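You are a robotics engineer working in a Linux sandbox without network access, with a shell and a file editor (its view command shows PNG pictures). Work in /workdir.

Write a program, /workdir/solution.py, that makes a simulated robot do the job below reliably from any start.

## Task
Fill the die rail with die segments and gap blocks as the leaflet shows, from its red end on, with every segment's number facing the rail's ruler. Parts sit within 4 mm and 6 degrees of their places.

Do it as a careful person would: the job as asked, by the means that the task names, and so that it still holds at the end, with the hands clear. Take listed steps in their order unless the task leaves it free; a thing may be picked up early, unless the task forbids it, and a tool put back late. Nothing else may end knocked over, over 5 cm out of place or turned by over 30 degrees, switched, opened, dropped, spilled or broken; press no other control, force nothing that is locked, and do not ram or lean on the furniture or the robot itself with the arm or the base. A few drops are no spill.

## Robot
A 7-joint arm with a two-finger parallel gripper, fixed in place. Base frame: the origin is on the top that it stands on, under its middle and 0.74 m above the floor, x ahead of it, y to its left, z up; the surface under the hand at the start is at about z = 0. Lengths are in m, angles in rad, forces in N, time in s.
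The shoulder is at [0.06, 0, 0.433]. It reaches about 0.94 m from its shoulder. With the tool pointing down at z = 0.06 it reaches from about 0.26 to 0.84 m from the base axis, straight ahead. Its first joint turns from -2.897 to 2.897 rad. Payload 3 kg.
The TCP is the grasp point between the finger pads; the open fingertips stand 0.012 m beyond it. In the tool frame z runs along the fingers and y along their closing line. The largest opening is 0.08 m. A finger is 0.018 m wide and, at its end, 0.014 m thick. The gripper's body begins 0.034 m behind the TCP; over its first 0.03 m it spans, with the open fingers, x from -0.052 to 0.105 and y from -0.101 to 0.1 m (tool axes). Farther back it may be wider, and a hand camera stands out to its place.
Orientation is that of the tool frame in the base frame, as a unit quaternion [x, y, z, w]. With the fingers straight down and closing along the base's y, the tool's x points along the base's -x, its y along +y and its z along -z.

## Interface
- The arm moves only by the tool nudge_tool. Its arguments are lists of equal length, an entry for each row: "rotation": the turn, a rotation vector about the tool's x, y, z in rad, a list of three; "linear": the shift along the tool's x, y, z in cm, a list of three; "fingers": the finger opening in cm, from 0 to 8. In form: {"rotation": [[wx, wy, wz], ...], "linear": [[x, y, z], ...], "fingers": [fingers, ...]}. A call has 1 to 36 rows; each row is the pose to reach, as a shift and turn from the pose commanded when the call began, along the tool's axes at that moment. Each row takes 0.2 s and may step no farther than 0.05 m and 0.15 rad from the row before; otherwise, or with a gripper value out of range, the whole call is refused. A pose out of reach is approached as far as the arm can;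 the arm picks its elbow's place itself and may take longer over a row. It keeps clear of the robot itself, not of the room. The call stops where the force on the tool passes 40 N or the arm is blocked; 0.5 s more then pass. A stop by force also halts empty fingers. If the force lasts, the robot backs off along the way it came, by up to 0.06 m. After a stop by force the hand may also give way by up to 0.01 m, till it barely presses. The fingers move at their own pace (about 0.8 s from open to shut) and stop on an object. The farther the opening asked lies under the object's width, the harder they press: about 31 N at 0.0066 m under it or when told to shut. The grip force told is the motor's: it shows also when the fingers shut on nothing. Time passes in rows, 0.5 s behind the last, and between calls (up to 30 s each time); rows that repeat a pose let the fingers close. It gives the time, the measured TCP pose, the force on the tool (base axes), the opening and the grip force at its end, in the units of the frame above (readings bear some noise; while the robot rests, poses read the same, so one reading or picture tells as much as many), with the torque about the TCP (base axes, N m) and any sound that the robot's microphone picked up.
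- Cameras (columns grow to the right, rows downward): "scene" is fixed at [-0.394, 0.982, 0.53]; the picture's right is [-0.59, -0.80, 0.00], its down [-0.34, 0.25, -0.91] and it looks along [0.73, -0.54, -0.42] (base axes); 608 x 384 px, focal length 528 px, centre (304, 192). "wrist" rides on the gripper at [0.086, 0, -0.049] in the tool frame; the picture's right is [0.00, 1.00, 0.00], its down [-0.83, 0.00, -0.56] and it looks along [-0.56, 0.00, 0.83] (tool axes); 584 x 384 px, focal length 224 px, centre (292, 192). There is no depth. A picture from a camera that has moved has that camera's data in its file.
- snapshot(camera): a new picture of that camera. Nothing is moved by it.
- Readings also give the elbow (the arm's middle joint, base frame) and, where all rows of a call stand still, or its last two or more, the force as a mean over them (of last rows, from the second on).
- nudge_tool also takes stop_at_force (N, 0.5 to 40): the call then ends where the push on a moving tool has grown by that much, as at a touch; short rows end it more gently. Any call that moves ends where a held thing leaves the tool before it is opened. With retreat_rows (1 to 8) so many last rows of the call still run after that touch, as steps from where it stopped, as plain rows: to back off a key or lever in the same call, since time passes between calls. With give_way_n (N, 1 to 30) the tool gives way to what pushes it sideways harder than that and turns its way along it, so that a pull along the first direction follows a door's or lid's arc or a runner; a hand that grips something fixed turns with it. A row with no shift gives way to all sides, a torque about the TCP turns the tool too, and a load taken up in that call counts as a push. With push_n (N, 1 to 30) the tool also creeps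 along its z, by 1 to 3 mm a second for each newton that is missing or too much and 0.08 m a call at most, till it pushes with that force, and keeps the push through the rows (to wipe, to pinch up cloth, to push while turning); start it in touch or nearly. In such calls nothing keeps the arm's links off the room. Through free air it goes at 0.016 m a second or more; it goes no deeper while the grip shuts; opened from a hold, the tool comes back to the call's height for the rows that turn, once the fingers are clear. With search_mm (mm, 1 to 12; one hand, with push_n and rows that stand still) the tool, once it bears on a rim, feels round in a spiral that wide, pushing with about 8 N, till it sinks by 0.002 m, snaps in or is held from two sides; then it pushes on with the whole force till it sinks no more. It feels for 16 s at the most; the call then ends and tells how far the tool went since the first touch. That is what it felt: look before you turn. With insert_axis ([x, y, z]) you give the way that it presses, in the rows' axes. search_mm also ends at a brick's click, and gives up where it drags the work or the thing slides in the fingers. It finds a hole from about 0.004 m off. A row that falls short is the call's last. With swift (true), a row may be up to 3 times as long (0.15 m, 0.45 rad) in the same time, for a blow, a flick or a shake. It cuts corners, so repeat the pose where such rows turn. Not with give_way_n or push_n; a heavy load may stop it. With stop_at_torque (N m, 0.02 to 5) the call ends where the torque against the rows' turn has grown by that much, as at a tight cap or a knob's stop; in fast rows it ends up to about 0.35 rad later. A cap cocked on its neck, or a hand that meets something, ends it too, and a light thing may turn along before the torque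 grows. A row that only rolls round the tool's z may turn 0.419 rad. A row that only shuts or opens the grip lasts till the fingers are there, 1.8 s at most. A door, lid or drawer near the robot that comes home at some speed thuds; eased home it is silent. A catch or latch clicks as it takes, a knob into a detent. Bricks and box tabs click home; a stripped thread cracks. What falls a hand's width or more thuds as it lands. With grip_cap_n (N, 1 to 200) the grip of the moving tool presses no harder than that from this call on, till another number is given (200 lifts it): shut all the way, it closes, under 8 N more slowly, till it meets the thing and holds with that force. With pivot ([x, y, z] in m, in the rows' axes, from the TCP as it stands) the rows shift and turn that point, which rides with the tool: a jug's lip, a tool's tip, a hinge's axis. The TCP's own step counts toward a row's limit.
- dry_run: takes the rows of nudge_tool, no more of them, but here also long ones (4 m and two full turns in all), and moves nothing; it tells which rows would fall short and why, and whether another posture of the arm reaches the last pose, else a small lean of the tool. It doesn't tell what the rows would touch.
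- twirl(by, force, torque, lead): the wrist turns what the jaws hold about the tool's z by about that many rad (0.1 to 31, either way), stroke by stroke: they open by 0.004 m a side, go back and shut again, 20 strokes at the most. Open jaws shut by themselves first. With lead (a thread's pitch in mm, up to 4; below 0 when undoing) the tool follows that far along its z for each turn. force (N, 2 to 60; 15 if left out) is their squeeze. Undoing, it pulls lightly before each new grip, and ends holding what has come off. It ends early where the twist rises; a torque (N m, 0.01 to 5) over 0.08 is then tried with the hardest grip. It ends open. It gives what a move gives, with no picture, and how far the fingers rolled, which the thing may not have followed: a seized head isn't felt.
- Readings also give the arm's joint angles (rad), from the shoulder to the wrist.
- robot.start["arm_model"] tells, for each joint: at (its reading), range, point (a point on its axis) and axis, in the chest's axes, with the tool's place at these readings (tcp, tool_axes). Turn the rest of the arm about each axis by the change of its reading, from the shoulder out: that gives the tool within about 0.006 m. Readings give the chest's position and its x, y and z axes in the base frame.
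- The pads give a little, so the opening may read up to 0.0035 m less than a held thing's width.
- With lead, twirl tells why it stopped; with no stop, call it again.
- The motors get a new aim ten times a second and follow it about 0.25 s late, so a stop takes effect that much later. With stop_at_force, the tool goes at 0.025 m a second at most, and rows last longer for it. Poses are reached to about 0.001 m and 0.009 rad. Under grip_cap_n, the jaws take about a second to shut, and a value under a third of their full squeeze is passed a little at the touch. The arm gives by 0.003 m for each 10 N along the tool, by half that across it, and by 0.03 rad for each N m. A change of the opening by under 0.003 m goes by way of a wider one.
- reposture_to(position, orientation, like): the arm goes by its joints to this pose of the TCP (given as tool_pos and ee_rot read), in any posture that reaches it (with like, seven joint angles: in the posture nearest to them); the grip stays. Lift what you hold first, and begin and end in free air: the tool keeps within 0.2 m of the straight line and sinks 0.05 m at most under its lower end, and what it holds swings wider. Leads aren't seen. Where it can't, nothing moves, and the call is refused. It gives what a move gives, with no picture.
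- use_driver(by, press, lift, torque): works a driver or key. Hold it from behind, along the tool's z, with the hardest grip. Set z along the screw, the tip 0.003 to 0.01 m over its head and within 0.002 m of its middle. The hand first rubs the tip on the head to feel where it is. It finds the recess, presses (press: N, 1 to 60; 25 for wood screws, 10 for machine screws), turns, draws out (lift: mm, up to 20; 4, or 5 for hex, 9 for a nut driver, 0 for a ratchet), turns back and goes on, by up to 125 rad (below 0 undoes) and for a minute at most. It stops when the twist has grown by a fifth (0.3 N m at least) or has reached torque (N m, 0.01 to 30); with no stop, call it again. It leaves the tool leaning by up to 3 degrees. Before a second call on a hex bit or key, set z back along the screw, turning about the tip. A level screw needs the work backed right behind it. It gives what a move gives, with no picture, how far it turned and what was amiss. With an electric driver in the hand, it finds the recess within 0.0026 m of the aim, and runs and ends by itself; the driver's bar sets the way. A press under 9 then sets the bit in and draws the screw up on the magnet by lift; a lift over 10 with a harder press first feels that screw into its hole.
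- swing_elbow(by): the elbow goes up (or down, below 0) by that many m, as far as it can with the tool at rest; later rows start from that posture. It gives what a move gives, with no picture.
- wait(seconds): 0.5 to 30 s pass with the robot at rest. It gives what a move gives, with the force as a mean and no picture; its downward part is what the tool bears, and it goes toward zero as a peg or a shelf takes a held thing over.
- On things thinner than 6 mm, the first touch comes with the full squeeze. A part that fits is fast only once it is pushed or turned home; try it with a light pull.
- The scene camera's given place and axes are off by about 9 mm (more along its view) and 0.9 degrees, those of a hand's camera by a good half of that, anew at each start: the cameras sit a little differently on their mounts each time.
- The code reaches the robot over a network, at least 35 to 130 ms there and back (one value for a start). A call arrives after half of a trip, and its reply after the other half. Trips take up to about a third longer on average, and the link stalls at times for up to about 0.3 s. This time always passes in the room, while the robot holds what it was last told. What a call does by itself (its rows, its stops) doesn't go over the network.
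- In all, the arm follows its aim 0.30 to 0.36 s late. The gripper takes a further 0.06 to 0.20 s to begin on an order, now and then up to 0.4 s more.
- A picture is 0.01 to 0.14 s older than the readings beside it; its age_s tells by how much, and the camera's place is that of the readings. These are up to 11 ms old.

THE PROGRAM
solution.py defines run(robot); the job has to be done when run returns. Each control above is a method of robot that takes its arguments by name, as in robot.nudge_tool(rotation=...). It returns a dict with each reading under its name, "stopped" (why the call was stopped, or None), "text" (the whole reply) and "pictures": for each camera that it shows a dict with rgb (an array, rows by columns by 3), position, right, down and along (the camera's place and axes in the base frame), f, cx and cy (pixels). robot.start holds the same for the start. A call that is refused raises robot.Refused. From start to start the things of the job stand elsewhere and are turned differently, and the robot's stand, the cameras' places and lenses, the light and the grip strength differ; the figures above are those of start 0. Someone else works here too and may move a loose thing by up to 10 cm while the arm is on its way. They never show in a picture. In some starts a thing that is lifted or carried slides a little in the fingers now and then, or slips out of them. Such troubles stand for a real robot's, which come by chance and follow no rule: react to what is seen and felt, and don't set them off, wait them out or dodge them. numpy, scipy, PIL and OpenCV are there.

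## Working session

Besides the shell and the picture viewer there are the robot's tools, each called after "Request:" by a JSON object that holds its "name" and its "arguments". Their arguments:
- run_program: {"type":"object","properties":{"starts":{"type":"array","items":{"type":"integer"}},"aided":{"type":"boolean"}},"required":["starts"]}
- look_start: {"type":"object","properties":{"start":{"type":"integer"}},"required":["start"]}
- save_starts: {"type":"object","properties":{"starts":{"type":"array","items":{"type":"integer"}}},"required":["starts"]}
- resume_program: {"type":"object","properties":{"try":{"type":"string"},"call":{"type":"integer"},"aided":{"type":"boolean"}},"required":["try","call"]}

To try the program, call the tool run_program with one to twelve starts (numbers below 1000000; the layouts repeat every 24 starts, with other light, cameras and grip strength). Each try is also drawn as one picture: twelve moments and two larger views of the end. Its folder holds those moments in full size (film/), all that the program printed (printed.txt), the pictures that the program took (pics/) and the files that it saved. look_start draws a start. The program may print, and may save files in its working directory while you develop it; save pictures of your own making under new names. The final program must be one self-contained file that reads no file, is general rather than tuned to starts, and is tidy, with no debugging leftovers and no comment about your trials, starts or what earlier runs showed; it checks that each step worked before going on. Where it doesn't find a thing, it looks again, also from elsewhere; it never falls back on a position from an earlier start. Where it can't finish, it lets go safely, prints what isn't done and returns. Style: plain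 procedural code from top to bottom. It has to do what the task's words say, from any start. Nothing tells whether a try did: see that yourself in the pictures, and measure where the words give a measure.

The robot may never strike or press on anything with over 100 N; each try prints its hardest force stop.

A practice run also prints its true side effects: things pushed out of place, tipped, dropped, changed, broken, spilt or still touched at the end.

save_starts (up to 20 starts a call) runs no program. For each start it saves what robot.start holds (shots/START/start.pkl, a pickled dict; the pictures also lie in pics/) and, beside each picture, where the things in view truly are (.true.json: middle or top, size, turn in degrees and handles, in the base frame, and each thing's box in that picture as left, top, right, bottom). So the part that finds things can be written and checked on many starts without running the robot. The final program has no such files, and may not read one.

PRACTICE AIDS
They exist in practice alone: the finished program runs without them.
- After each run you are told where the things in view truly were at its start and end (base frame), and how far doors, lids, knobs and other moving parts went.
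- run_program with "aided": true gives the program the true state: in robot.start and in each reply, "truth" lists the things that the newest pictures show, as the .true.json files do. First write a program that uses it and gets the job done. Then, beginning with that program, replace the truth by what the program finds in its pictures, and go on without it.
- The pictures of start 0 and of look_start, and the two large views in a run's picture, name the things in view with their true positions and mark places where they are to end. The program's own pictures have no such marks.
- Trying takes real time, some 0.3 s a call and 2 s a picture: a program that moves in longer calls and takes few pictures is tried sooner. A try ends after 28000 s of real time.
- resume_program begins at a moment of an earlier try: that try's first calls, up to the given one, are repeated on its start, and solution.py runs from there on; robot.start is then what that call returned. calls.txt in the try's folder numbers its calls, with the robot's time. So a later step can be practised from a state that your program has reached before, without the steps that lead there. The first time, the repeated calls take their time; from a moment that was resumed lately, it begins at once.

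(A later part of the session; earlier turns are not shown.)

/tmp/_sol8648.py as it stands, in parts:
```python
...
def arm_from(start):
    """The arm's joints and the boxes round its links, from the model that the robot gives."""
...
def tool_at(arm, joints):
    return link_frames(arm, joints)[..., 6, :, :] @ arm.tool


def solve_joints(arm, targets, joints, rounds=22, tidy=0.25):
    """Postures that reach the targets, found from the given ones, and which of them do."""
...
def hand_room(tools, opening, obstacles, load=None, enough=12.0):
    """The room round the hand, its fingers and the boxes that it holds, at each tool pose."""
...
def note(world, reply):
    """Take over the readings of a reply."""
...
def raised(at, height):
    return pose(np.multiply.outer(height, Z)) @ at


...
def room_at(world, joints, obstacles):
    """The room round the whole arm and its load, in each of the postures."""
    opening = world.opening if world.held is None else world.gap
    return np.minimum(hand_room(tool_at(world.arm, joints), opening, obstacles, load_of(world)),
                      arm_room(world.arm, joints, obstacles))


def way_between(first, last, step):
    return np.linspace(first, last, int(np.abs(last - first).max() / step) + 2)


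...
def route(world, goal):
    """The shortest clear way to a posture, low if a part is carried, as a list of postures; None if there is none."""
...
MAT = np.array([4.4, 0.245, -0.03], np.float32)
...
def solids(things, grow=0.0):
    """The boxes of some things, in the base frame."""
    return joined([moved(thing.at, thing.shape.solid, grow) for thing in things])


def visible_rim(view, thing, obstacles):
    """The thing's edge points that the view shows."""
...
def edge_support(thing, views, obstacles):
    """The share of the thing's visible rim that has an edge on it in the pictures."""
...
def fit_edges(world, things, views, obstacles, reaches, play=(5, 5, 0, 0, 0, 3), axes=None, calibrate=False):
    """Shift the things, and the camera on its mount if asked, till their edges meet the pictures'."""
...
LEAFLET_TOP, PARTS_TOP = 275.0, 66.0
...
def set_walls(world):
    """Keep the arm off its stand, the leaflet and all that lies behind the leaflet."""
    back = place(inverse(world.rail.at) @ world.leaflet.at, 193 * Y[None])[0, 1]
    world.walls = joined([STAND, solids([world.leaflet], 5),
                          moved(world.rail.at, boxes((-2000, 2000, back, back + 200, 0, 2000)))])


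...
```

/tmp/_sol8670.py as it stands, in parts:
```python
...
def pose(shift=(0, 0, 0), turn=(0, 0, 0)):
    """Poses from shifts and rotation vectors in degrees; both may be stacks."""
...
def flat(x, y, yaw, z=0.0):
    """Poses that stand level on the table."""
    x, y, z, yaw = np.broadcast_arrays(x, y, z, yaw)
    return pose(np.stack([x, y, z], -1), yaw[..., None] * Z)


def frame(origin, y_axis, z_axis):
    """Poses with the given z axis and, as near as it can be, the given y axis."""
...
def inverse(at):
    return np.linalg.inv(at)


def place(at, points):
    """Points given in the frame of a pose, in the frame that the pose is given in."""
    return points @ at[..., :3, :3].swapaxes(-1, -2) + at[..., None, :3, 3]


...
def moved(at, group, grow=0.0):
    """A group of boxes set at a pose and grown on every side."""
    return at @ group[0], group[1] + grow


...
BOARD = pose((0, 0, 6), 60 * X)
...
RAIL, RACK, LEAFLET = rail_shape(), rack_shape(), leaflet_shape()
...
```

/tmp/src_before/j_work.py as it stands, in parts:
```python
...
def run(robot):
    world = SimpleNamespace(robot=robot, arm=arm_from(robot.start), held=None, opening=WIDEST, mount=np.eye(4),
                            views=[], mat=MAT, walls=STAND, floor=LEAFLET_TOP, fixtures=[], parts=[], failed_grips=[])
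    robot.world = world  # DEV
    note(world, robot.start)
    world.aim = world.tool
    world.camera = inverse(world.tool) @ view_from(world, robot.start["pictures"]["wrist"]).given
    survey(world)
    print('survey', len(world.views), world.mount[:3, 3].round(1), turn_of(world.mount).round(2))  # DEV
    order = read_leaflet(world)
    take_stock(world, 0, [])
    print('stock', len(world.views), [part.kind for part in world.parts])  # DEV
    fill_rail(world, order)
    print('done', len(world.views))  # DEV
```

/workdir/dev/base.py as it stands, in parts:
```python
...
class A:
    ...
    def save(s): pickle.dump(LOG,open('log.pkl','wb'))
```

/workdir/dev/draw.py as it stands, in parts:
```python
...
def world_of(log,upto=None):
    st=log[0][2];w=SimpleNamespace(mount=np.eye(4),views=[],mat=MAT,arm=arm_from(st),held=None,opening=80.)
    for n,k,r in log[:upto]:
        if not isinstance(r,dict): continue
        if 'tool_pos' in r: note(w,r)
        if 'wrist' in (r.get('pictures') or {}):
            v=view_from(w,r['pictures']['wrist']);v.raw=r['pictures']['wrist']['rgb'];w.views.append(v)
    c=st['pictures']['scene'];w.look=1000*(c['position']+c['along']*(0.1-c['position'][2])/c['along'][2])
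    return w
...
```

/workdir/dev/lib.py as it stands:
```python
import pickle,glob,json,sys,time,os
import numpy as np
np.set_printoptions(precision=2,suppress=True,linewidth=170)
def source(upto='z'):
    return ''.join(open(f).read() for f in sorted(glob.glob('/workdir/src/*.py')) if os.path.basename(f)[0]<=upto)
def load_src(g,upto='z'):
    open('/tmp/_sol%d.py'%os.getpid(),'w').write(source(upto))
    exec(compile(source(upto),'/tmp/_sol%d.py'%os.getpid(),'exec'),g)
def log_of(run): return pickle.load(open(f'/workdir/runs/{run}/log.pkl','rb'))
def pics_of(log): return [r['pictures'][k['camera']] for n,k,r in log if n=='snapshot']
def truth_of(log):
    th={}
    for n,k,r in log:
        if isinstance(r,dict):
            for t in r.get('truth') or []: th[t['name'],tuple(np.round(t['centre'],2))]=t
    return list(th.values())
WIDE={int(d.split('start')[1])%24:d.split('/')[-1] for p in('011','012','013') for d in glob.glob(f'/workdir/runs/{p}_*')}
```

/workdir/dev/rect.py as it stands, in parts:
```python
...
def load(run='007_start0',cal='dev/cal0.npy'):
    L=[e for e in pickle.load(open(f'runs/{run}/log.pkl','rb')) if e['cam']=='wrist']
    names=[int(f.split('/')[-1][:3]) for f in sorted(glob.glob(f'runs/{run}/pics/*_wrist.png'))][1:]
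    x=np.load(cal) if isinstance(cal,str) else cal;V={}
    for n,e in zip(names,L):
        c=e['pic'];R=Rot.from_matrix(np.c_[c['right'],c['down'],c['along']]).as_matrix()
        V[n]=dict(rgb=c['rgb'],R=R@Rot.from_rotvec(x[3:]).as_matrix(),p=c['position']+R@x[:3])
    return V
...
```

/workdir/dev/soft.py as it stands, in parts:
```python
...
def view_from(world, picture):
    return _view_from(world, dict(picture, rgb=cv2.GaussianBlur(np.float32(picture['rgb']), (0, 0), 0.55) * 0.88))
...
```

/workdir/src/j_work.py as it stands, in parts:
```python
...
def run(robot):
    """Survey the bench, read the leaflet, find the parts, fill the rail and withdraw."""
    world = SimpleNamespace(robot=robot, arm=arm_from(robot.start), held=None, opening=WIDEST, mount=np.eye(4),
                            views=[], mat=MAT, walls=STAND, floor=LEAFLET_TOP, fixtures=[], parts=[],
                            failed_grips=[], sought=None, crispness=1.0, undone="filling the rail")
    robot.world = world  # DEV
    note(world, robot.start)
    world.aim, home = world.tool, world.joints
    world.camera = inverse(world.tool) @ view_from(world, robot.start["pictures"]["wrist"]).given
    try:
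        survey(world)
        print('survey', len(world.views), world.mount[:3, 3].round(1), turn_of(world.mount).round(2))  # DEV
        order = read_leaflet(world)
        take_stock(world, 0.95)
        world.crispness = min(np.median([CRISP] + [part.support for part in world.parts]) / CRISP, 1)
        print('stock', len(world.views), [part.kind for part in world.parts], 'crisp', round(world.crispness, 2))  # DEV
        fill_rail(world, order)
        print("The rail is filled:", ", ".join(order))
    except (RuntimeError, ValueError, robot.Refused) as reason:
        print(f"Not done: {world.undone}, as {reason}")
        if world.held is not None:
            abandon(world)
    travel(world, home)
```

View /workdir/dev/a.png

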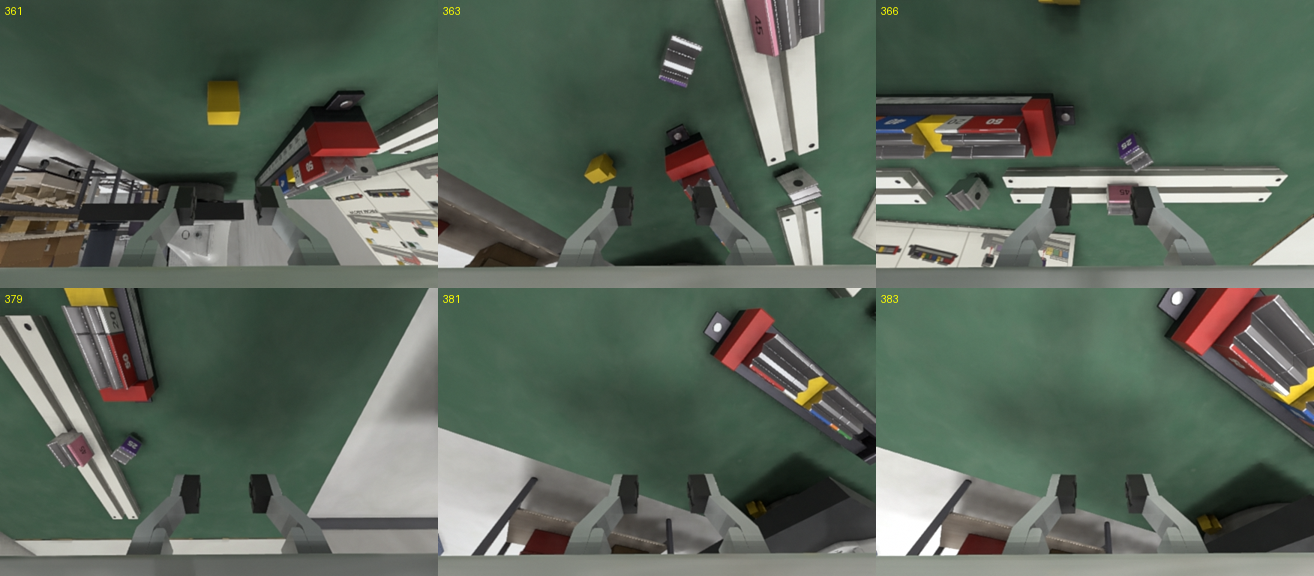

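Request:
{"name": "run_program", "arguments": {"starts": [198,199,200,203,204,205,207,208,209,210,212,220], "aided": false}}

```text
start 198: the program ran to its end; ended at 1094 s after 457 calls; force stops 0; side effects: none; picture: runs/030_start198/film.png
truly, at the start (base frame, m): red die segment middle [0.177, 0.418, 0.021], turned 35.0 degrees; white die segment middle [0.179, 0.354, 0.021], turned -11.0 degrees; gap block middle [0.316, 0.402, 0.015], turned 78.0 degrees; blue die segment middle [0.339, 0.061, 0.021], turned -150.0 degrees; orange die segment middle [0.299, 0.68, 0.021], turned -3.0 degrees; green die segment middle [0.284, -0.031, 0.021], turned -51.0 degrees; gap block middle [0.309, 0.123, 0.015], turned -33.0 degrees; purple die segment middle [0.055, 0.663, 0.021], turned 7.0 degrees; black die segment middle [0.174, 0.516, 0.021], turned 138.0 degrees; leaflet middle [0.46, 0.351, 0.133], turned -93.0 degrees; teal die segment middle [0.23, -0.03, 0.03], turned -90.0 degrees
truly, at the end (base frame, m): red die segment middle [0.115, 0.509, 0.043], turned -90.0 degrees; white die segment middle [0.115, 0.474, 0.043], turned -90.0 degrees; gap block middle [0.115, 0.451, 0.037], turned -90.0 degrees; blue die segment middle [0.115, 0.419, 0.043], turned -90.0 degrees; orange die segment middle [0.115, 0.392, 0.043], turned -90.0 degrees; green die segment middle [0.115, 0.369, 0.043], turned -90.0 degrees; gap block middle [0.115, 0.342, 0.037], turned 90.0 degrees; purple die segment middle [0.115, 0.317, 0.043], turned -90.0 degrees; black die segment middle [0.115, 0.286, 0.043], turned -90.0 degrees; leaflet middle [0.473, 0.336, 0.133], turned -91.0 degrees; teal die segment middle [0.23, -0.03, 0.03], turned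 -90.0 degrees
The rail is filled: red, white, gap, blue, orange, green, gap, purple, black

start 199: the program ran to its end; ended at 728 s after 328 calls; force stops 0; side effects: none; picture: runs/030_start199/film.png
truly, at the start (base frame, m): red die segment middle [0.292, 0.468, 0.021], turned 162.0 degrees; white die segment middle [0.048, 0.235, 0.021], turned 29.0 degrees; gap block middle [0.339, 0.778, 0.015], turned -30.0 degrees; blue die segment middle [0.381, 0.068, 0.021], turned 122.0 degrees; orange die segment middle [0.313, 0.637, 0.021], turned 176.0 degrees; gap block middle [0.394, -0.008, 0.015], turned -51.0 degrees; purple die segment middle [0.194, 0.375, 0.021], turned -113.0 degrees; black die segment middle [0.25, 0.373, 0.021], turned -91.0 degrees; leaflet middle [0.448, 0.364, 0.133], turned -93.0 degrees; teal die segment middle [0.23, -0.08, 0.03], turned -90.0 degrees
truly, at the end (base frame, m): red die segment middle [0.115, 0.459, 0.043], turned -90.0 degrees; white die segment middle [0.115, 0.424, 0.043], turned -90.0 degrees; gap block middle [0.115, 0.292, 0.037], turned 90.0 degrees; blue die segment middle [0.115, 0.369, 0.043], turned -90.0 degrees; orange die segment middle [0.115, 0.342, 0.043], turned -90.0 degrees; green die segment middle [0.115, 0.319, 0.043], turned -90.0 degrees; gap block middle [0.115, 0.401, 0.037], turned -90.0 degrees; purple die segment middle [0.115, 0.267, 0.043], turned -90.0 degrees; black die segment middle [0.115, 0.236, 0.043], turned -90.0 degrees; leaflet middle [0.448, 0.364, 0.133], turned -93.0 degrees; teal die segment middle [0.23, -0.08, 0.03], turned -90.0 degrees
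The rail is filled: red, white, gap, blue, orange, green, gap, purple, black

start 200: the program ran to its end; ended at 650 s after 288 calls; force stops 0; side effects: none; picture: runs/030_start200/film.png
truly, at the start (base frame, m): red die segment middle [0.469, 0.168, 0.021], turned -149.0 degrees; white die segment middle [0.736, -0.232, 0.016], turned -35.0 degrees; gap block middle [0.266, -0.053, 0.015], turned 124.0 degrees; blue die segment middle [0.559, -0.168, 0.021], turned -59.0 degrees; orange die segment middle [0.485, -0.145, 0.021], turned -150.0 degrees; green die segment middle [0.605, -0.208, 0.03], turned 133.0 degrees; gap block middle [0.643, -0.407, 0.015], turned 100.0 degrees; purple die segment middle [0.693, -0.177, 0.021], turned -105.0 degrees; black die segment middle [0.578, -0.103, 0.021], turned 138.0 degrees; pink die segment middle [0.382, 0.014, 0.03], turned -45.0 degrees; leaflet middle [0.777, -0.043, 0.133], turned -39.0 degrees
truly, at the end (base frame, m): red die segment middle [0.393, -0.16, 0.043], turned -45.0 degrees; white die segment middle [0.418, -0.184, 0.043], turned -45.0 degrees; gap block middle [0.512, -0.278, 0.037], turned 135.0 degrees; blue die segment middle [0.457, -0.223, 0.043], turned -45.0 degrees; orange die segment middle [0.476, -0.243, 0.043], turned -45.0 degrees; green die segment middle [0.492, -0.259, 0.043], turned -45.0 degrees; gap block middle [0.434, -0.2, 0.037], turned -45.0 degrees; purple die segment middle [0.529, -0.296, 0.043], turned -45.0 degrees; black die segment middle [0.551, -0.317, 0.043], turned -45.0 degrees; pink die segment middle [0.382, 0.014, 0.03], turned -45.0 degrees; leaflet middle [0.777, -0.043, 0.133], turned -39.0 degrees
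The rail is filled: red, white, gap, blue, orange, green, gap, purple, black

start 203: the program ran to its end; ended at 865 s after 380 calls; force stops 0; side effects: none; picture: runs/030_start203/film.png
truly, at the start (base frame, m): red die segment middle [0.395, 0.549, 0.021], turned -165.0 degrees; white die segment middle [0.492, 0.016, 0.021], turned -144.0 degrees; gap block middle [0.279, 0.508, 0.015], turned 115.0 degrees; blue die segment middle [0.266, 0.364, 0.021], turned 114.0 degrees; orange die segment middle [0.264, 0.459, 0.016], turned -90.0 degrees; green die segment middle [0.366, 0.298, 0.021], turned 78.0 degrees; gap block middle [0.4, 0.214, 0.015], turned 114.0 degrees; purple die segment middle [0.383, 0.705, 0.021], turned 141.0 degrees; black die segment middle [0.513, -0.071, 0.021], turned -105.0 degrees; leaflet middle [0.574, 0.327, 0.133], turned -79.0 degrees; pink die segment middle [0.33, 0.59, 0.03], turned -90.0 degrees
truly, at the end (base frame, m): red die segment middle [0.215, 0.459, 0.043], turned -90.0 degrees; white die segment middle [0.215, 0.424, 0.043], turned -90.0 degrees; gap block middle [0.215, 0.291, 0.037], turned 90.0 degrees; blue die segment middle [0.215, 0.369, 0.043], turned -90.0 degrees; orange die segment middle [0.215, 0.341, 0.043], turned -90.0 degrees; green die segment middle [0.215, 0.319, 0.043], turned -90.0 degrees; gap block middle [0.215, 0.401, 0.037], turned -90.0 degrees; purple die segment middle [0.215, 0.266, 0.043], turned -90.0 degrees; black die segment middle [0.215, 0.236, 0.043], turned -90.0 degrees; leaflet middle [0.574, 0.327, 0.133], turned -79.0 degrees; pink die segment middle [0.33, 0.59, 0.03], turned -90.0 degrees
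The rail is filled: red, white, gap, blue, orange, green, gap, purple, black

start 204: the program ran to its end; ended at 647 s after 294 calls; force stops 0; side effects: none; picture: runs/030_start204/film.png
truly, at the start (base frame, m): red die segment middle [0.441, 0.617, 0.021], turned -32.0 degrees; white die segment middle [0.422, 0.013, 0.021], turned 97.0 degrees; gap block middle [0.161, 0.608, 0.015], turned -91.0 degrees; blue die segment middle [0.338, 0.338, 0.021], turned 66.0 degrees; orange die segment middle [0.379, 0.461, 0.021], turned 98.0 degrees; green die segment middle [0.401, 0.161, 0.021], turned 81.0 degrees; gap block middle [0.275, -0.072, 0.015], turned 144.0 degrees; purple die segment middle [0.284, 0.342, 0.021], turned -166.0 degrees; black die segment middle [0.411, -0.055, 0.016], turned -93.0 degrees; leaflet middle [0.566, 0.31, 0.133], turned -81.0 degrees; teal die segment middle [0.33, -0.08, 0.03], turned -90.0 degrees
truly, at the end (base frame, m): red die segment middle [0.215, 0.459, 0.043], turned -90.0 degrees; white die segment middle [0.215, 0.424, 0.043], turned -90.0 degrees; gap block middle [0.215, 0.401, 0.037], turned -90.0 degrees; blue die segment middle [0.215, 0.369, 0.043], turned -90.0 degrees; orange die segment middle [0.215, 0.341, 0.043], turned -90.0 degrees; green die segment middle [0.215, 0.319, 0.043], turned -90.0 degrees; gap block middle [0.215, 0.291, 0.037], turned -90.0 degrees; purple die segment middle [0.215, 0.266, 0.043], turned -90.0 degrees; black die segment middle [0.215, 0.236, 0.043], turned -90.0 degrees; leaflet middle [0.566, 0.31, 0.133], turned -81.0 degrees; teal die segment middle [0.33, -0.08, 0.03], turned -90.0 degrees
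The rail is filled: red, white, gap, blue, orange, green, gap, purple, black

start 205: the program ran to its end; ended at 656 s after 280 calls; force stops 0; side effects: none; picture: runs/030_start205/film.png
truly, at the start (base frame, m): red die segment middle [0.156, 0.708, 0.021], turned 82.0 degrees; white die segment middle [0.519, 0.15, 0.021], turned -29.0 degrees; gap block middle [0.235, 0.695, 0.015], turned -148.0 degrees; blue die segment middle [0.39, 0.658, 0.021], turned -114.0 degrees; orange die segment middle [0.142, 0.634, 0.021], turned 78.0 degrees; green die segment middle [0.295, 0.457, 0.021], turned -110.0 degrees; gap block middle [0.403, 0.121, 0.016], turned -71.0 degrees; purple die segment middle [0.401, 0.523, 0.021], turned 67.0 degrees; black die segment middle [0.263, 0.361, 0.021], turned 170.0 degrees; leaflet middle [0.583, 0.498, 0.133], turned -95.0 degrees; teal die segment middle [0.33, 0.02, 0.03], turned -90.0 degrees
truly, at the end (base frame, m): red die segment middle [0.216, 0.559, 0.043], turned -90.0 degrees; white die segment middle [0.215, 0.524, 0.043], turned -90.0 degrees; gap block middle [0.215, 0.501, 0.037], turned 90.0 degrees; blue die segment middle [0.215, 0.469, 0.043], turned -90.0 degrees; orange die segment middle [0.215, 0.441, 0.043], turned -90.0 degrees; green die segment middle [0.215, 0.419, 0.043], turned -90.0 degrees; gap block middle [0.215, 0.391, 0.037], turned 90.0 degrees; purple die segment middle [0.215, 0.366, 0.043], turned -90.0 degrees; black die segment middle [0.215, 0.336, 0.043], turned -90.0 degrees; leaflet middle [0.583, 0.498, 0.133], turned -95.0 degrees; teal die segment middle [0.33, 0.02, 0.03], turned -90.0 degrees
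The rail is filled: red, white, gap, blue, orange, green, gap, purple, black

start 207: the program ran to its end; ended at 1292 s after 552 calls; force stops 0; side effects: none; picture: runs/030_start207/film.png
truly, at the start (base frame, m): red die segment middle [0.274, 0.216, 0.021], turned -157.0 degrees; white die segment middle [0.684, 0.353, 0.016], turned 0.0 degrees; gap block middle [0.425, 0.342, 0.015], turned -133.0 degrees; blue die segment middle [0.351, 0.348, 0.016], turned -35.0 degrees; orange die segment middle [0.208, 0.358, 0.021], turned 171.0 degrees; green die segment middle [0.536, 0.226, 0.021], turned 42.0 degrees; gap block middle [0.77, 0.206, 0.015], turned 15.0 degrees; purple die segment middle [0.476, 0.331, 0.021], turned 177.0 degrees; black die segment middle [0.403, 0.232, 0.021], turned 38.0 degrees; pink die segment middle [0.16, 0.28, 0.03], turned 0.0 degrees; leaflet middle [0.357, 0.508, 0.133], turned 4.0 degrees
truly, at the end (base frame, m): red die segment middle [0.291, 0.165, 0.043], turned 0.0 degrees; white die segment middle [0.326, 0.165, 0.043], turned 0.0 degrees; gap block middle [0.458, 0.165, 0.037], turned 0.0 degrees; blue die segment middle [0.381, 0.165, 0.043], turned 0.0 degrees; orange die segment middle [0.408, 0.165, 0.043], turned 0.0 degrees; green die segment middle [0.431, 0.165, 0.043], turned 0.0 degrees; gap block middle [0.349, 0.165, 0.037], turned 0.0 degrees; purple die segment middle [0.483, 0.165, 0.043], turned 0.0 degrees; black die segment middle [0.514, 0.165, 0.043], turned 0.0 degrees; pink die segment middle [0.16, 0.28, 0.03], turned 0.0 degrees; leaflet middle [0.357, 0.508, 0.133], turned 4.0 degrees
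The rail is filled: red, white, gap, blue, orange, green, gap, purple, black

start 208: the program ran to its end; ended at 921 s after 397 calls; force stops 0; side effects: none; picture: runs/030_start208/film.png
truly, at the start (base frame, m): red die segment middle [0.778, 0.108, 0.021], turned -137.0 degrees; white die segment middle [0.291, -0.285, 0.021], turned -145.0 degrees; gap block middle [0.629, 0.268, 0.015], turned 19.0 degrees; blue die segment middle [0.484, -0.062, 0.021], turned 79.0 degrees; orange die segment middle [0.648, 0.084, 0.021], turned 119.0 degrees; green die segment middle [0.452, 0.041, 0.021], turned -137.0 degrees; gap block middle [0.144, -0.247, 0.015], turned -112.0 degrees; purple die segment middle [0.541, -0.013, 0.021], turned -110.0 degrees; black die segment middle [0.379, -0.016, 0.021], turned 135.0 degrees; leaflet middle [0.597, -0.206, 0.133], turned -144.0 degrees; teal die segment middle [0.177, -0.29, 0.03], turned -135.0 degrees
truly, at the end (base frame, m): red die segment middle [0.477, 0.172, 0.043], turned -135.0 degrees; white die segment middle [0.452, 0.148, 0.043], turned -135.0 degrees; gap block middle [0.436, 0.132, 0.037], turned 45.0 degrees; blue die segment middle [0.413, 0.109, 0.043], turned -135.0 degrees; orange die segment middle [0.394, 0.089, 0.043], turned -135.0 degrees; green die segment middle [0.378, 0.073, 0.043], turned -135.0 degrees; gap block middle [0.358, 0.054, 0.037], turned 45.0 degrees; purple die segment middle [0.34, 0.037, 0.043], turned -135.0 degrees; black die segment middle [0.319, 0.015, 0.043], turned -135.0 degrees; leaflet middle [0.597, -0.206, 0.133], turned -144.0 degrees; teal die segment middle [0.177, -0.29, 0.03], turned -135.0 degrees
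The rail is filled: red, white, gap, blue, orange, green, gap, purple, black

start 209: the program ran to its end; ended at 813 s after 361 calls; force stops 0; side effects: none; picture: runs/030_start209/film.png
truly, at the start (base frame, m): red die segment middle [0.28, 0.322, 0.016], turned 176.0 degrees; white die segment middle [0.417, -0.051, 0.021], turned -177.0 degrees; gap block middle [0.201, 0.754, 0.015], turned 78.0 degrees; blue die segment middle [0.388, 0.27, 0.021], turned -131.0 degrees; orange die segment middle [0.41, 0.685, 0.021], turned 27.0 degrees; green die segment middle [0.207, -0.05, 0.021], turned -6.0 degrees; gap block middle [0.264, 0.103, 0.016], turned -55.0 degrees; purple die segment middle [0.289, 0.367, 0.021], turned 93.0 degrees; black die segment middle [0.273, 0.206, 0.021], turned -123.0 degrees; pink die segment middle [0.33, 0.59, 0.03], turned -90.0 degrees
truly, at the end (base frame, m): red die segment middle [0.215, 0.459, 0.043], turned -90.0 degrees; white die segment middle [0.215, 0.424, 0.043], turned -90.0 degrees; gap block middle [0.215, 0.402, 0.037], turned 90.0 degrees; blue die segment middle [0.215, 0.369, 0.043], turned -90.0 degrees; orange die segment middle [0.215, 0.342, 0.043], turned -90.0 degrees; green die segment middle [0.215, 0.319, 0.043], turned -90.0 degrees; gap block middle [0.215, 0.292, 0.037], turned 90.0 degrees; purple die segment middle [0.215, 0.267, 0.043], turned -90.0 degrees; black die segment middle [0.215, 0.236, 0.043], turned -90.0 degrees; pink die segment middle [0.33, 0.59, 0.03], turned -90.0 degrees
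The rail is filled: red, white, gap, blue, orange, green, gap, purple, black

start 210: the program ran to its end; ended at 703 s after 286 calls; force stops 0; side effects: none; picture: runs/030_start210/film.png
truly, at the start (base frame, m): red die segment middle [0.374, -0.34, 0.021], turned -112.0 degrees; white die segment middle [0.043, -0.368, 0.021], turned -144.0 degrees; gap block middle [0.491, -0.34, 0.015], turned -59.0 degrees; blue die segment middle [0.404, -0.25, 0.021], turned -2.0 degrees; orange die segment middle [0.69, -0.356, 0.021], turned -84.0 degrees; green die segment middle [0.317, -0.342, 0.021], turned -8.0 degrees; gap block middle [0.211, -0.222, 0.015], turned -93.0 degrees; purple die segment middle [0.223, -0.348, 0.021], turned -118.0 degrees; black die segment middle [0.141, -0.377, 0.021], turned -114.0 degrees; leaflet middle [0.401, -0.518, 0.133], turned -172.0 degrees; pink die segment middle [0.64, -0.28, 0.03], turned -180.0 degrees
truly, at the end (base frame, m): red die segment middle [0.509, -0.165, 0.043], turned -180.0 degrees; white die segment middle [0.474, -0.165, 0.043], turned -180.0 degrees; gap block middle [0.452, -0.165, 0.037], turned -180.0 degrees; blue die segment middle [0.419, -0.165, 0.043], turned -180.0 degrees; orange die segment middle [0.392, -0.165, 0.043], turned -180.0 degrees; green die segment middle [0.369, -0.165, 0.043], turned -180.0 degrees; gap block middle [0.342, -0.165, 0.037], turned 0.0 degrees; purple die segment middle [0.317, -0.165, 0.043], turned -180.0 degrees; black die segment middle [0.287, -0.165, 0.043], turned -180.0 degrees; leaflet middle [0.401, -0.518, 0.133], turned -172.0 degrees; pink die segment middle [0.64, -0.28, 0.03], turned -180.0 degrees
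The rail is filled: red, white, gap, blue, orange, green, gap, purple, black

start 212: the program ran to its end; ended at 707 s after 309 calls; force stops 0; side effects: none; picture: runs/030_start212/film.png
truly, at the start (base frame, m): red die segment middle [0.268, 0.47, 0.021], turned -109.0 degrees; white die segment middle [0.4, 0.058, 0.021], turned 37.0 degrees; gap block middle [0.292, 0.348, 0.015], turned -137.0 degrees; blue die segment middle [0.351, 0.325, 0.021], turned 110.0 degrees; orange die segment middle [0.384, 0.777, 0.021], turned -136.0 degrees; green die segment middle [0.386, 0.263, 0.021], turned 54.0 degrees; gap block middle [0.401, -0.01, 0.015], turned 9.0 degrees; purple die segment middle [0.409, 0.531, 0.021], turned -147.0 degrees; black die segment middle [0.403, 0.462, 0.021], turned 7.0 degrees; leaflet middle [0.567, 0.271, 0.133], turned -85.0 degrees; pink die segment middle [0.33, 0.59, 0.03], turned -90.0 degrees; teal die segment middle [0.33, -0.08, 0.03], turned -90.0 degrees
truly, at the end (base frame, m): red die segment middle [0.215, 0.459, 0.043], turned -90.0 degrees; white die segment middle [0.215, 0.424, 0.043], turned -90.0 degrees; gap block middle [0.215, 0.292, 0.037], turned -90.0 degrees; blue die segment middle [0.215, 0.369, 0.043], turned -90.0 degrees; orange die segment middle [0.215, 0.342, 0.043], turned -90.0 degrees; green die segment middle [0.215, 0.319, 0.043], turned -90.0 degrees; purple die segment middle [0.215, 0.267, 0.043], turned -90.0 degrees; black die segment middle [0.215, 0.236, 0.043], turned -90.0 degrees; leaflet middle [0.567, 0.271, 0.133], turned -85.0 degrees; pink die segment middle [0.33, 0.59, 0.03], turned -90.0 degrees; teal die segment middle [0.33, -0.08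, 0.03], turned -90.0 degrees
The rail is filled: red, white, gap, blue, orange, green, gap, purple, black

start 220: the program ran to its end; ended at 899 s after 398 calls; force stops 0; side effects: none; picture: runs/030_start220/film.png
truly, at the start (base frame, m): red die segment middle [0.388, 0.456, 0.021], turned 80.0 degrees; white die segment middle [0.265, 0.233, 0.021], turned -126.0 degrees; gap block middle [0.275, 0.636, 0.016], turned 26.0 degrees; blue die segment middle [0.401, -0.044, 0.016], turned 32.0 degrees; orange die segment middle [0.414, 0.704, 0.021], turned -50.0 degrees; green die segment middle [0.279, 0.077, 0.021], turned -14.0 degrees; gap block middle [0.387, 0.065, 0.015], turned 168.0 degrees; purple die segment middle [0.252, 0.547, 0.021], turned -48.0 degrees; black die segment middle [0.329, 0.316, 0.021], turned 7.0 degrees; leaflet middle [0.554, 0.235, 0.133], turned -99.0 degrees; teal die segment middle [0.33, -0.13, 0.03], turned -90.0 degrees
truly, at the end (base frame, m): red die segment middle [0.215, 0.409, 0.043], turned -90.0 degrees; white die segment middle [0.215, 0.374, 0.043], turned -90.0 degrees; gap block middle [0.215, 0.241, 0.037], turned -90.0 degrees; blue die segment middle [0.215, 0.319, 0.043], turned -90.0 degrees; orange die segment middle [0.215, 0.291, 0.043], turned -90.0 degrees; green die segment middle [0.215, 0.269, 0.043], turned -90.0 degrees; gap block middle [0.215, 0.351, 0.037], turned -90.0 degrees; purple die segment middle [0.215, 0.216, 0.043], turned -90.0 degrees; black die segment middle [0.215, 0.186, 0.043], turned -90.0 degrees; leaflet middle [0.554, 0.235, 0.133], turned -99.0 degrees; teal die segment middle [0.33, -0.13, 0.03], turned -90.0 degrees
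The rail is filled: red, white, gap, blue, orange, green, gap, purple, black
```

```bash
cd /workdir; md5sum solution.py dev/sol_029.py runs/030_start198/solution.py; python3 - <<'E'
import glob
from PIL import Image
fs=sorted(glob.glob('runs/030_start212/pics/*_wrist.png'))[-4:]
M=Image.new('RGB',(1168,768))
for i,f in enumerate(fs): M.paste(Image.open(f),((i%2)*584,(i//2)*384))
M.save('dev/a.png')
E
```

```text
a7e0eecb2e7f818a43f9f863470cfc5b  solution.py
a7e0eecb2e7f818a43f9f863470cfc5b  dev/sol_029.py
a7e0eecb2e7f818a43f9f863470cfc5b  runs/030_start198/solution.py
```

View /workdir/dev/a.png

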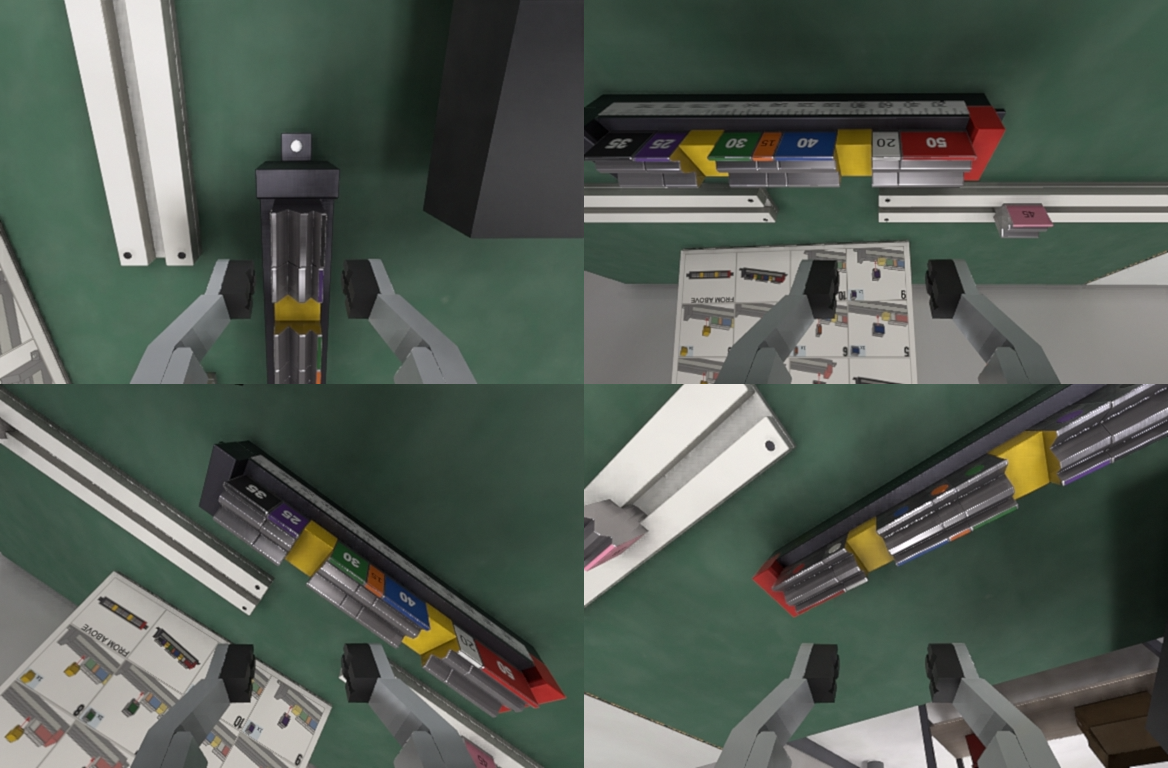

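View /workdir/runs/030_start198/film.png

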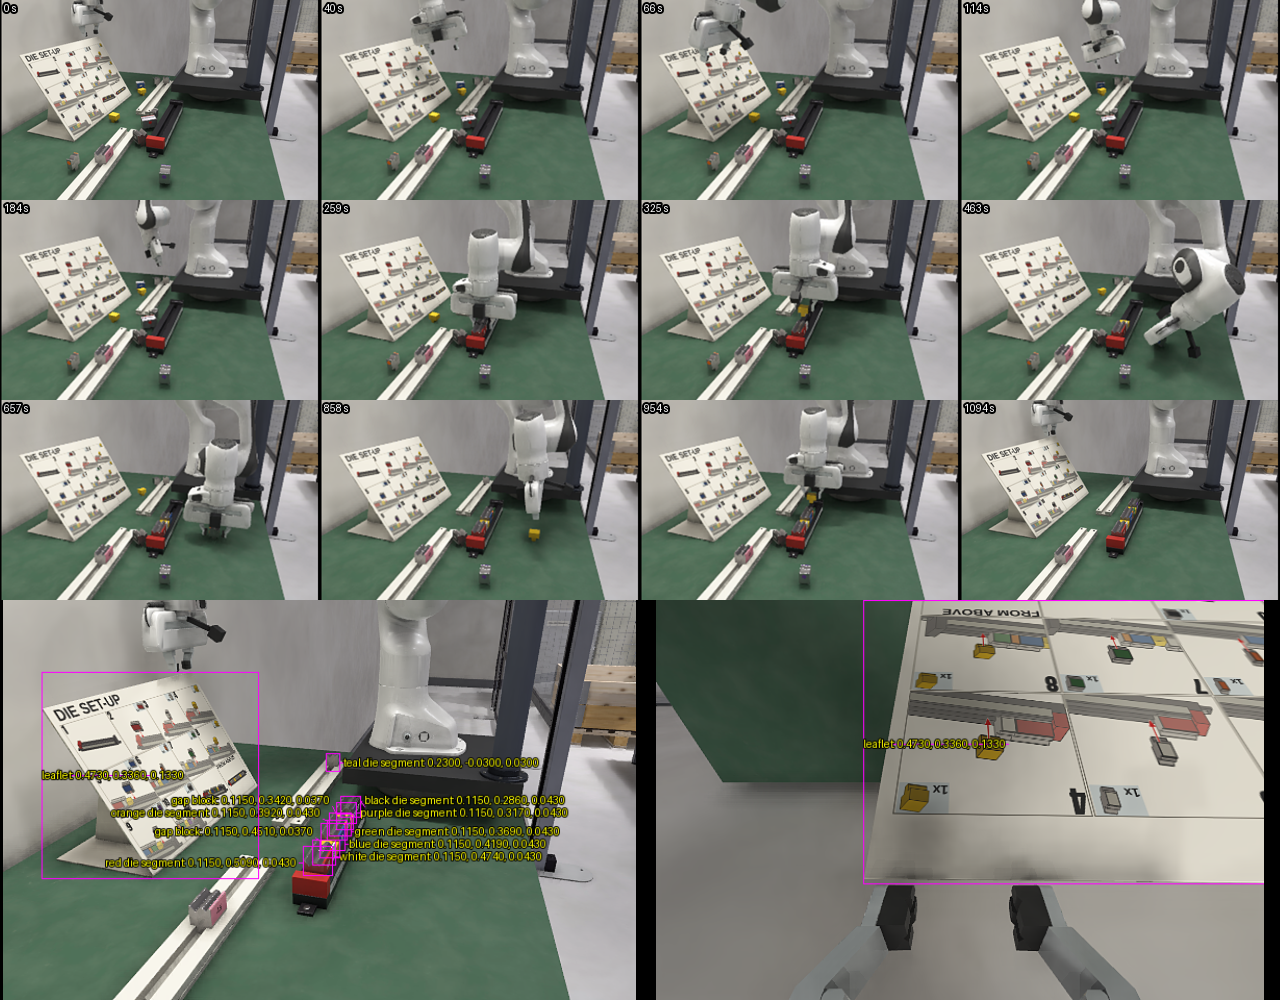

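```bash
cd /workdir && python3 - <<'E'
import glob,cv2,numpy as np
for run in ('030_start198','026_start179'):
    fs=sorted(glob.glob(f'runs/{run}/film/*.png'));a=cv2.imread(fs[0],0);print(run,a.shape)
    if '198' in run: y0,y1,x0,x1=100,150,45,120
    else:
        cv2.imwrite('dev/b.png',cv2.imread(fs[0]));continue
    T=a[y0:y1,x0:x1]
    for f in fs:
        r=cv2.matchTemplate(cv2.imread(f,0)[y0-25:y1+25,x0-25:x1+25],T,cv2.TM_CCOEFF_NORMED);_,m,_,p=cv2.minMaxLoc(r)
        print(f.split('/')[-1],(p[0]-25,p[1]-25),round(m,2),end='; ')
    print()
E
python3 - <<'E'
import re,glob
E
ls runs/030_start198/pics | grep -c png; grep -v 'snapshot$\|reposture_to$\|nudge_tool$' runs/030_start198/calls.txt | head
```

```text
030_start198 (400, 640)
00_0s.png (0, 0) 1.0; 01_40s.png (0, 0) 0.9; 02_66s.png (0, 0) 0.89; 03_114s.png (0, 0) 0.9; 04_184s.png (0, 0) 0.9; 05_259s.png (0, 0) 0.9; 06_325s.png (0, 0) 0.9; 07_463s.png (0, 0) 0.9; 08_657s.png (0, 0) 0.9; 09_858s.png (0, 0) 0.9; 10_954s.png (0, 0) 0.9; 11_1094s.png (2, -2) 0.72; 
026_start179 (400, 640)
95
```

```bash
cd /workdir && tail -14 runs/030_start198/calls.txt | tr '\n' ';'; cat > dev/t_lf.py <<'E'
import sys;sys.path.insert(0,'dev')
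from lib import *
load_src(globals())
from PIL import Image
for run,A,B in (('030_start198',(460,351,-93.),(473,336,-91.)),('026_start179',(574,327,-79.),(579,330,-78.))):
    fs=sorted(glob.glob(f'runs/{run}/pics/*_wrist.png'));snaps=[0]+[int(l.split()[0]) for l in open(f'runs/{run}/calls.txt') if 'snapshot' in l]
    print('\n',run,end=' ')
    for s,f in list(zip(snaps,fs))[-(9 if '198' in run else 200):]:
        j=json.load(open(f[:-3]+'json'));j['rgb']=np.array(Image.open(f).convert('RGB'))
        w=SimpleNamespace(mount=np.eye(4),mat=MAT,tool=pose((0,0,5000)),gap=80.,views=[]);v=view_from(w,j);w.views=[v]
        t=SimpleNamespace(shape=LEAFLET,at=flat(*A)@flat(0,-96.5,0.));ob=solids([t],-.6)
        if len(visible_rim(v,t,ob))<45: continue
        fit_edges(w,[t],[v],ob,(14,12,10,8,6,4,3,2));d=(t.at@flat(0,96.5,0.))[:2,3]-A[:2]
        if '198' in run or edge_support(t,[v],ob)>.7 and s%3==0: print(s,d.round(),round(edge_support(t,[v],ob),2),end='; ')
E
python3 dev/t_lf.py
```

```text
444 1043.8 s nudge_tool;445 1045.6 s nudge_tool;446 1047.2 s nudge_tool;447 1049.4 s nudge_tool;448 1049.5 s snapshot;449 1055.2 s reposture_to;450 1059.2 s reposture_to;451 1059.3 s snapshot;452 1060.9 s reposture_to;453 1061.0 s snapshot;454 1065.3 s reposture_to;455 1065.4 s snapshot;456 1091.7 s reposture_to;457 1093.7 s reposture_to;
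 030_start198 
 026_start179 0 [-2. -6.] 0.71; 39 [-2.  3.] 0.81; 
```

```bash
cd /workdir && cat > dev/t_lf2.py <<'E'
import sys;sys.path.insert(0,'dev')
from lib import *
load_src(globals())
for run,A in (('026_start179',(574,327,-79.)),('030_start198',(460,351,-93.))):
    j=json.load(open(f'runs/{run}/pics/000_scene.json'));at=frame(np.array(j['position'])*1000,np.array(j['down']),np.array(j['along']))
    fs=sorted(glob.glob(f'runs/{run}/film/*.png'));a=cv2.imread(fs[1],0);s=a.shape[1]/608
    L=flat(*A)@flat(0,-96.5,0.);p=place(inverse(at),place(L@BOARD,np.array([[-130.,120,0]])))[0];u=(p[:2]/p[2]*j['f']+(j['cx'],j['cy']))*s
    x,y=u.astype(int);cut=lambda im:np.float32(im[y-30:y+30,max(x-30,0):x+30]);print(run,[(f.split('_')[-1][:-4],np.round(cv2.phaseCorrelate(cut(a),cut(cv2.imread(f,0)))[0],1).tolist()) for f in fs])
    j=json.load(open(f'runs/{run}/pics/000_wrist.json'));cam=frame(np.array(j['position'])*1000,np.array(j['down']),np.array(j['along']))
    tool=cam@inverse(frame(np.array([86.,0,-49]),np.array([-.83,0,-.56]),np.array([-.56,0,.83])))
    print(' home',tool[:3,3].round(),'room to leaflet',hand_room(tool[None],46.,moved(L,LEAFLET.solid),None,100))
E
python3 dev/t_lf2.py; cat > solution.py <<'E'
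def run(robot):
    print(robot.start["tool_pos"], robot.start["joint angles"])
E
```

```text
026_start179 [('0s', [0.0, 0.1]), ('41s', [0.0, 0.0]), ('80s', [-0.0, 0.0]), ('126s', [0.0, 0.0]), ('194s', [-0.5, -0.2]), ('284s', [-0.7, -0.2]), ('405s', [-0.7, -0.2]), ('565s', [-0.7, -0.1]), ('782s', [-0.7, -0.2]), ('926s', [-0.7, -0.1]), ('1083s', [-0.7, -0.1]), ('1225s', [-0.9, -0.1])]
 home [512. 226. 312.] room to leaflet [100.]
030_start198 [('0s', [-0.0, -0.2]), ('40s', [0.0, 0.0]), ('66s', [-0.1, -0.0]), ('114s', [-0.0, 0.0]), ('184s', [-0.0, 0.0]), ('259s', [-0.0, 0.0]), ('325s', [-0.0, 0.0]), ('463s', [-0.0, 0.0]), ('657s', [-0.0, 0.0]), ('858s', [-0.0, 0.0]), ('954s', [-0.0, 0.0]), ('1094s', [14.8, -8.0])]
 home [523. 168. 285.] room to leaflet [10.38]
```

Request:
{"name": "resume_program", "arguments": {"try": "030_start198", "call": 455}}

```text
start 198: the program ran to its end; ended at 1064 s after 0 calls; force stops 0; side effects: none; picture: runs/031_start198/film.png
truly, at the start (base frame, m): red die segment middle [0.177, 0.418, 0.021], turned 35.0 degrees; white die segment middle [0.179, 0.354, 0.021], turned -11.0 degrees; gap block middle [0.316, 0.402, 0.015], turned 78.0 degrees; blue die segment middle [0.339, 0.061, 0.021], turned -150.0 degrees; orange die segment middle [0.299, 0.68, 0.021], turned -3.0 degrees; green die segment middle [0.284, -0.031, 0.021], turned -51.0 degrees; gap block middle [0.309, 0.123, 0.015], turned -33.0 degrees; purple die segment middle [0.055, 0.663, 0.021], turned 7.0 degrees; black die segment middle [0.174, 0.516, 0.021], turned 138.0 degrees; leaflet middle [0.46, 0.351, 0.133], turned -93.0 degrees; teal die segment middle [0.23, -0.03, 0.03], turned -90.0 degrees
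truly, at the end (base frame, m): red die segment middle [0.115, 0.509, 0.043], turned -90.0 degrees; white die segment middle [0.115, 0.474, 0.043], turned -90.0 degrees; gap block middle [0.115, 0.451, 0.037], turned -90.0 degrees; blue die segment middle [0.162, 0.275, 0.016], turned 2.0 degrees; orange die segment middle [-0.018, 0.44, 0.016], turned -32.0 degrees; green die segment middle [-0.072, 0.44, 0.021], turned 174.0 degrees; gap block middle [-0.004, 0.376, 0.015], turned 161.0 degrees; purple die segment middle [0.115, 0.323, 0.043], turned -90.0 degrees; black die segment middle [0.115, 0.293, 0.043], turned -90.0 degrees; pink die segment middle [0.23, 0.64, 0.03], turned -90.0 degrees; leaflet middle [0.46, 0.351, 0.133], turned -93.0 degrees
[0.1085, 0.4496, 0.1519] [1.449, 0.326, 0.01, 2.538, -0.021, 0.278, -1.138]
```

```bash
cd /workdir && cp dev/sol_029.py solution.py && md5sum solution.py
```

```text
a7e0eecb2e7f818a43f9f863470cfc5b  solution.py
```

```bash
cd /workdir && md5sum solution.py && python3 - <<'E'
def sub(f,a,b):
    s=open(f).read();assert s.count(a)==1,(f,a,s.count(a));open(f,'w').write(s.replace(a,b))
j='src/j_work.py'
sub(j,"    world.aim, home = world.tool, world.joints\n","    world.aim = world.tool\n")
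sub(j,"    travel(world, home)\n","    withdraw(world)\n")
sub(j,"def run(robot):",'''def withdraw(world):
    """Lift the hand well clear of the work, as high as there is room for."""
    for height in (160, 120, 80, 40):
        joints, found = solve_joints(world.arm, raised(world.tool, height)[None], world.joints[None])
        if found[0] and room_at(world, joints, world.walls)[0] > 11 and travel(world, joints[0]):
            return


def run(robot):''')
E
cat > dev/t_wd.py <<'E'
import sys;sys.path.insert(0,'dev')
from lib import *
load_src(globals());exec(open('dev/draw.py').read())
out=[]
for d in sorted(glob.glob('runs/02[458]_*')):
    run=d.split('/')[1];log=log_of(run);S=pickle.load(open(d+'/states.pkl','rb'))
    i=max(i for i in S if log[i][0]=='snapshot');s=S[i]
    w=SimpleNamespace(arm=arm_from(log[0][2]),held=None,opening=46.,floor=PARTS_TOP);note(w,log[i-1][2])
    w.fixtures=[SimpleNamespace(shape=sh,at=a) for sh,a in zip((RAIL,LEAFLET,RACK,RACK),s['fix'])];w.rail,w.leaflet=w.fixtures[:2];set_walls(w)
    res=[]
    def travel(w,g):
        way=route(w,g)
        if way is None: return False
        P=np.concatenate([way_between(a,b,.02) for a,b in zip([w.joints,*way],way)])
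        res.append((round(tool_at(w.arm,g)[2,3]),len(way),round(hand_room(tool_at(w.arm,P),46.,solids([w.leaflet]),None,99).min())));return True
    withdraw(w);out.append((round(w.tool[2,3]),*(res[0] if res else ('stay',))))
print(out)
E
python3 dev/t_wd.py
cat > dev/t_lf3.py <<'E'
import sys;sys.path.insert(0,'dev')
from lib import *
load_src(globals())
from PIL import Image
run,A='026_start179',(574,327,-79.)
L=[l.split() for l in open(f'runs/{run}/calls.txt')];fs=sorted(glob.glob(f'runs/{run}/pics/*_wrist.png'))[1:]
print('nudges',[(l[0],l[1]) for l in L if l[3]=='nudge_tool' and 110<float(l[1])<215])
for l,f in zip([l for l in L if l[3]=='snapshot'],fs):
    if not 95<float(l[1])<300: continue
    j=json.load(open(f[:-3]+'json'));j['rgb']=np.array(Image.open(f).convert('RGB'))
    w=SimpleNamespace(mount=np.eye(4),mat=MAT,tool=pose((0,0,5000)),gap=80.,views=[]);v=view_from(w,j);w.views=[v]
    t=SimpleNamespace(shape=LEAFLET,at=flat(*A)@flat(0,-96.5,0.));ob=solids([t],-.6)
    tool=v.given@inverse(frame(np.array([86.,0,-49]),np.array([-.83,0,-.56]),np.array([-.56,0,.83])))
    print(l[0],l[1],tool[:3,3].round(),'room',hand_room(tool[None],80.,solids([t]),None,99).round()[0],end=' | ')
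E
python3 dev/t_lf3.py
```

```text
a7e0eecb2e7f818a43f9f863470cfc5b  solution.py
[(146, 306, 1, 99), (146, 306, 1, 99), (153, 313, 1, 99), (140, 301, 1, 99), (152, 312, 1, 99), (152, 312, 1, 99), (152, 312, 1, 99), (147, 307, 2, 99), (146, 306, 1, 99), (141, 301, 1, 99), (147, 307, 1, 99), (146, 306, 1, 99), (149, 309, 1, 99), (152, 312, 1, 99), (146, 306, 1, 99), (140, 300, 1, 99), (146, 306, 1, 99), (152, 313, 1, 99), (152, 312, 1, 99), (152, 312, 1, 99), (152, 312, 1, 99), (141, 301, 1, 99), (152, 312, 1, 99), (152, 312, 1, 99), (146, 306, 1, 99), (152, 312, 1, 99), (153, 313, 1, 99), (146, 306, 1, 99)]
nudges [('84', '182.7'), ('88', '192.1'), ('89', '193.8'), ('90', '196.5'), ('95', '203.4'), ('96', '207.7'), ('97', '209.3'), ('98', '211.7'), ('99', '213.4')]
52 98.6 [391. 213. 128.] room 81.0 | 54 102.5 [403. 221. 128.] room 76.0 | 59 112.5 [387. 708. 127.] room 99.0 | 64 122.3 [496.  21. 127.] room 85.0 | 66 126.3 [489.   8. 127.] room 87.0 | 68 138.7 [363. -69. 116.] room 99.0 | 71 147.1 [591. 337. 315.] room 39.0 | 75 154.3 [227. -74. 153.] room 99.0 | 77 157.1 [ 211. -100.  152.] room 99.0 | 81 165.1 [ 93. 270. 115.] room 99.0 | 83 168.6 [ 97. 270. 116.] room 99.0 | 87 186.8 [394. 549. 109.] room 58.0 | 94 200.9 [215. 459. 107.] room 99.0 | 101 215.7 [214. 458. 108.] room 99.0 | 105 223.2 [489.  14. 109.] room 87.0 | 114 240.8 [470.  92. 173.] room 98.0 | 116 244.8 [495.  91. 173.] room 48.0 | 119 250.8 [479. 134. 107.] room 17.0 | 122 260.9 [484. 121. 110.] room 33.0 | 125 268.6 [407. -48. 128.] room 99.0 | 127 273.1 [381.  51. 116.] room 99.0 | 129 276.6 [382.  49. 116.] room 99.0 | 132 286.1 [498. 106. 102.] room 49.0 | 
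```

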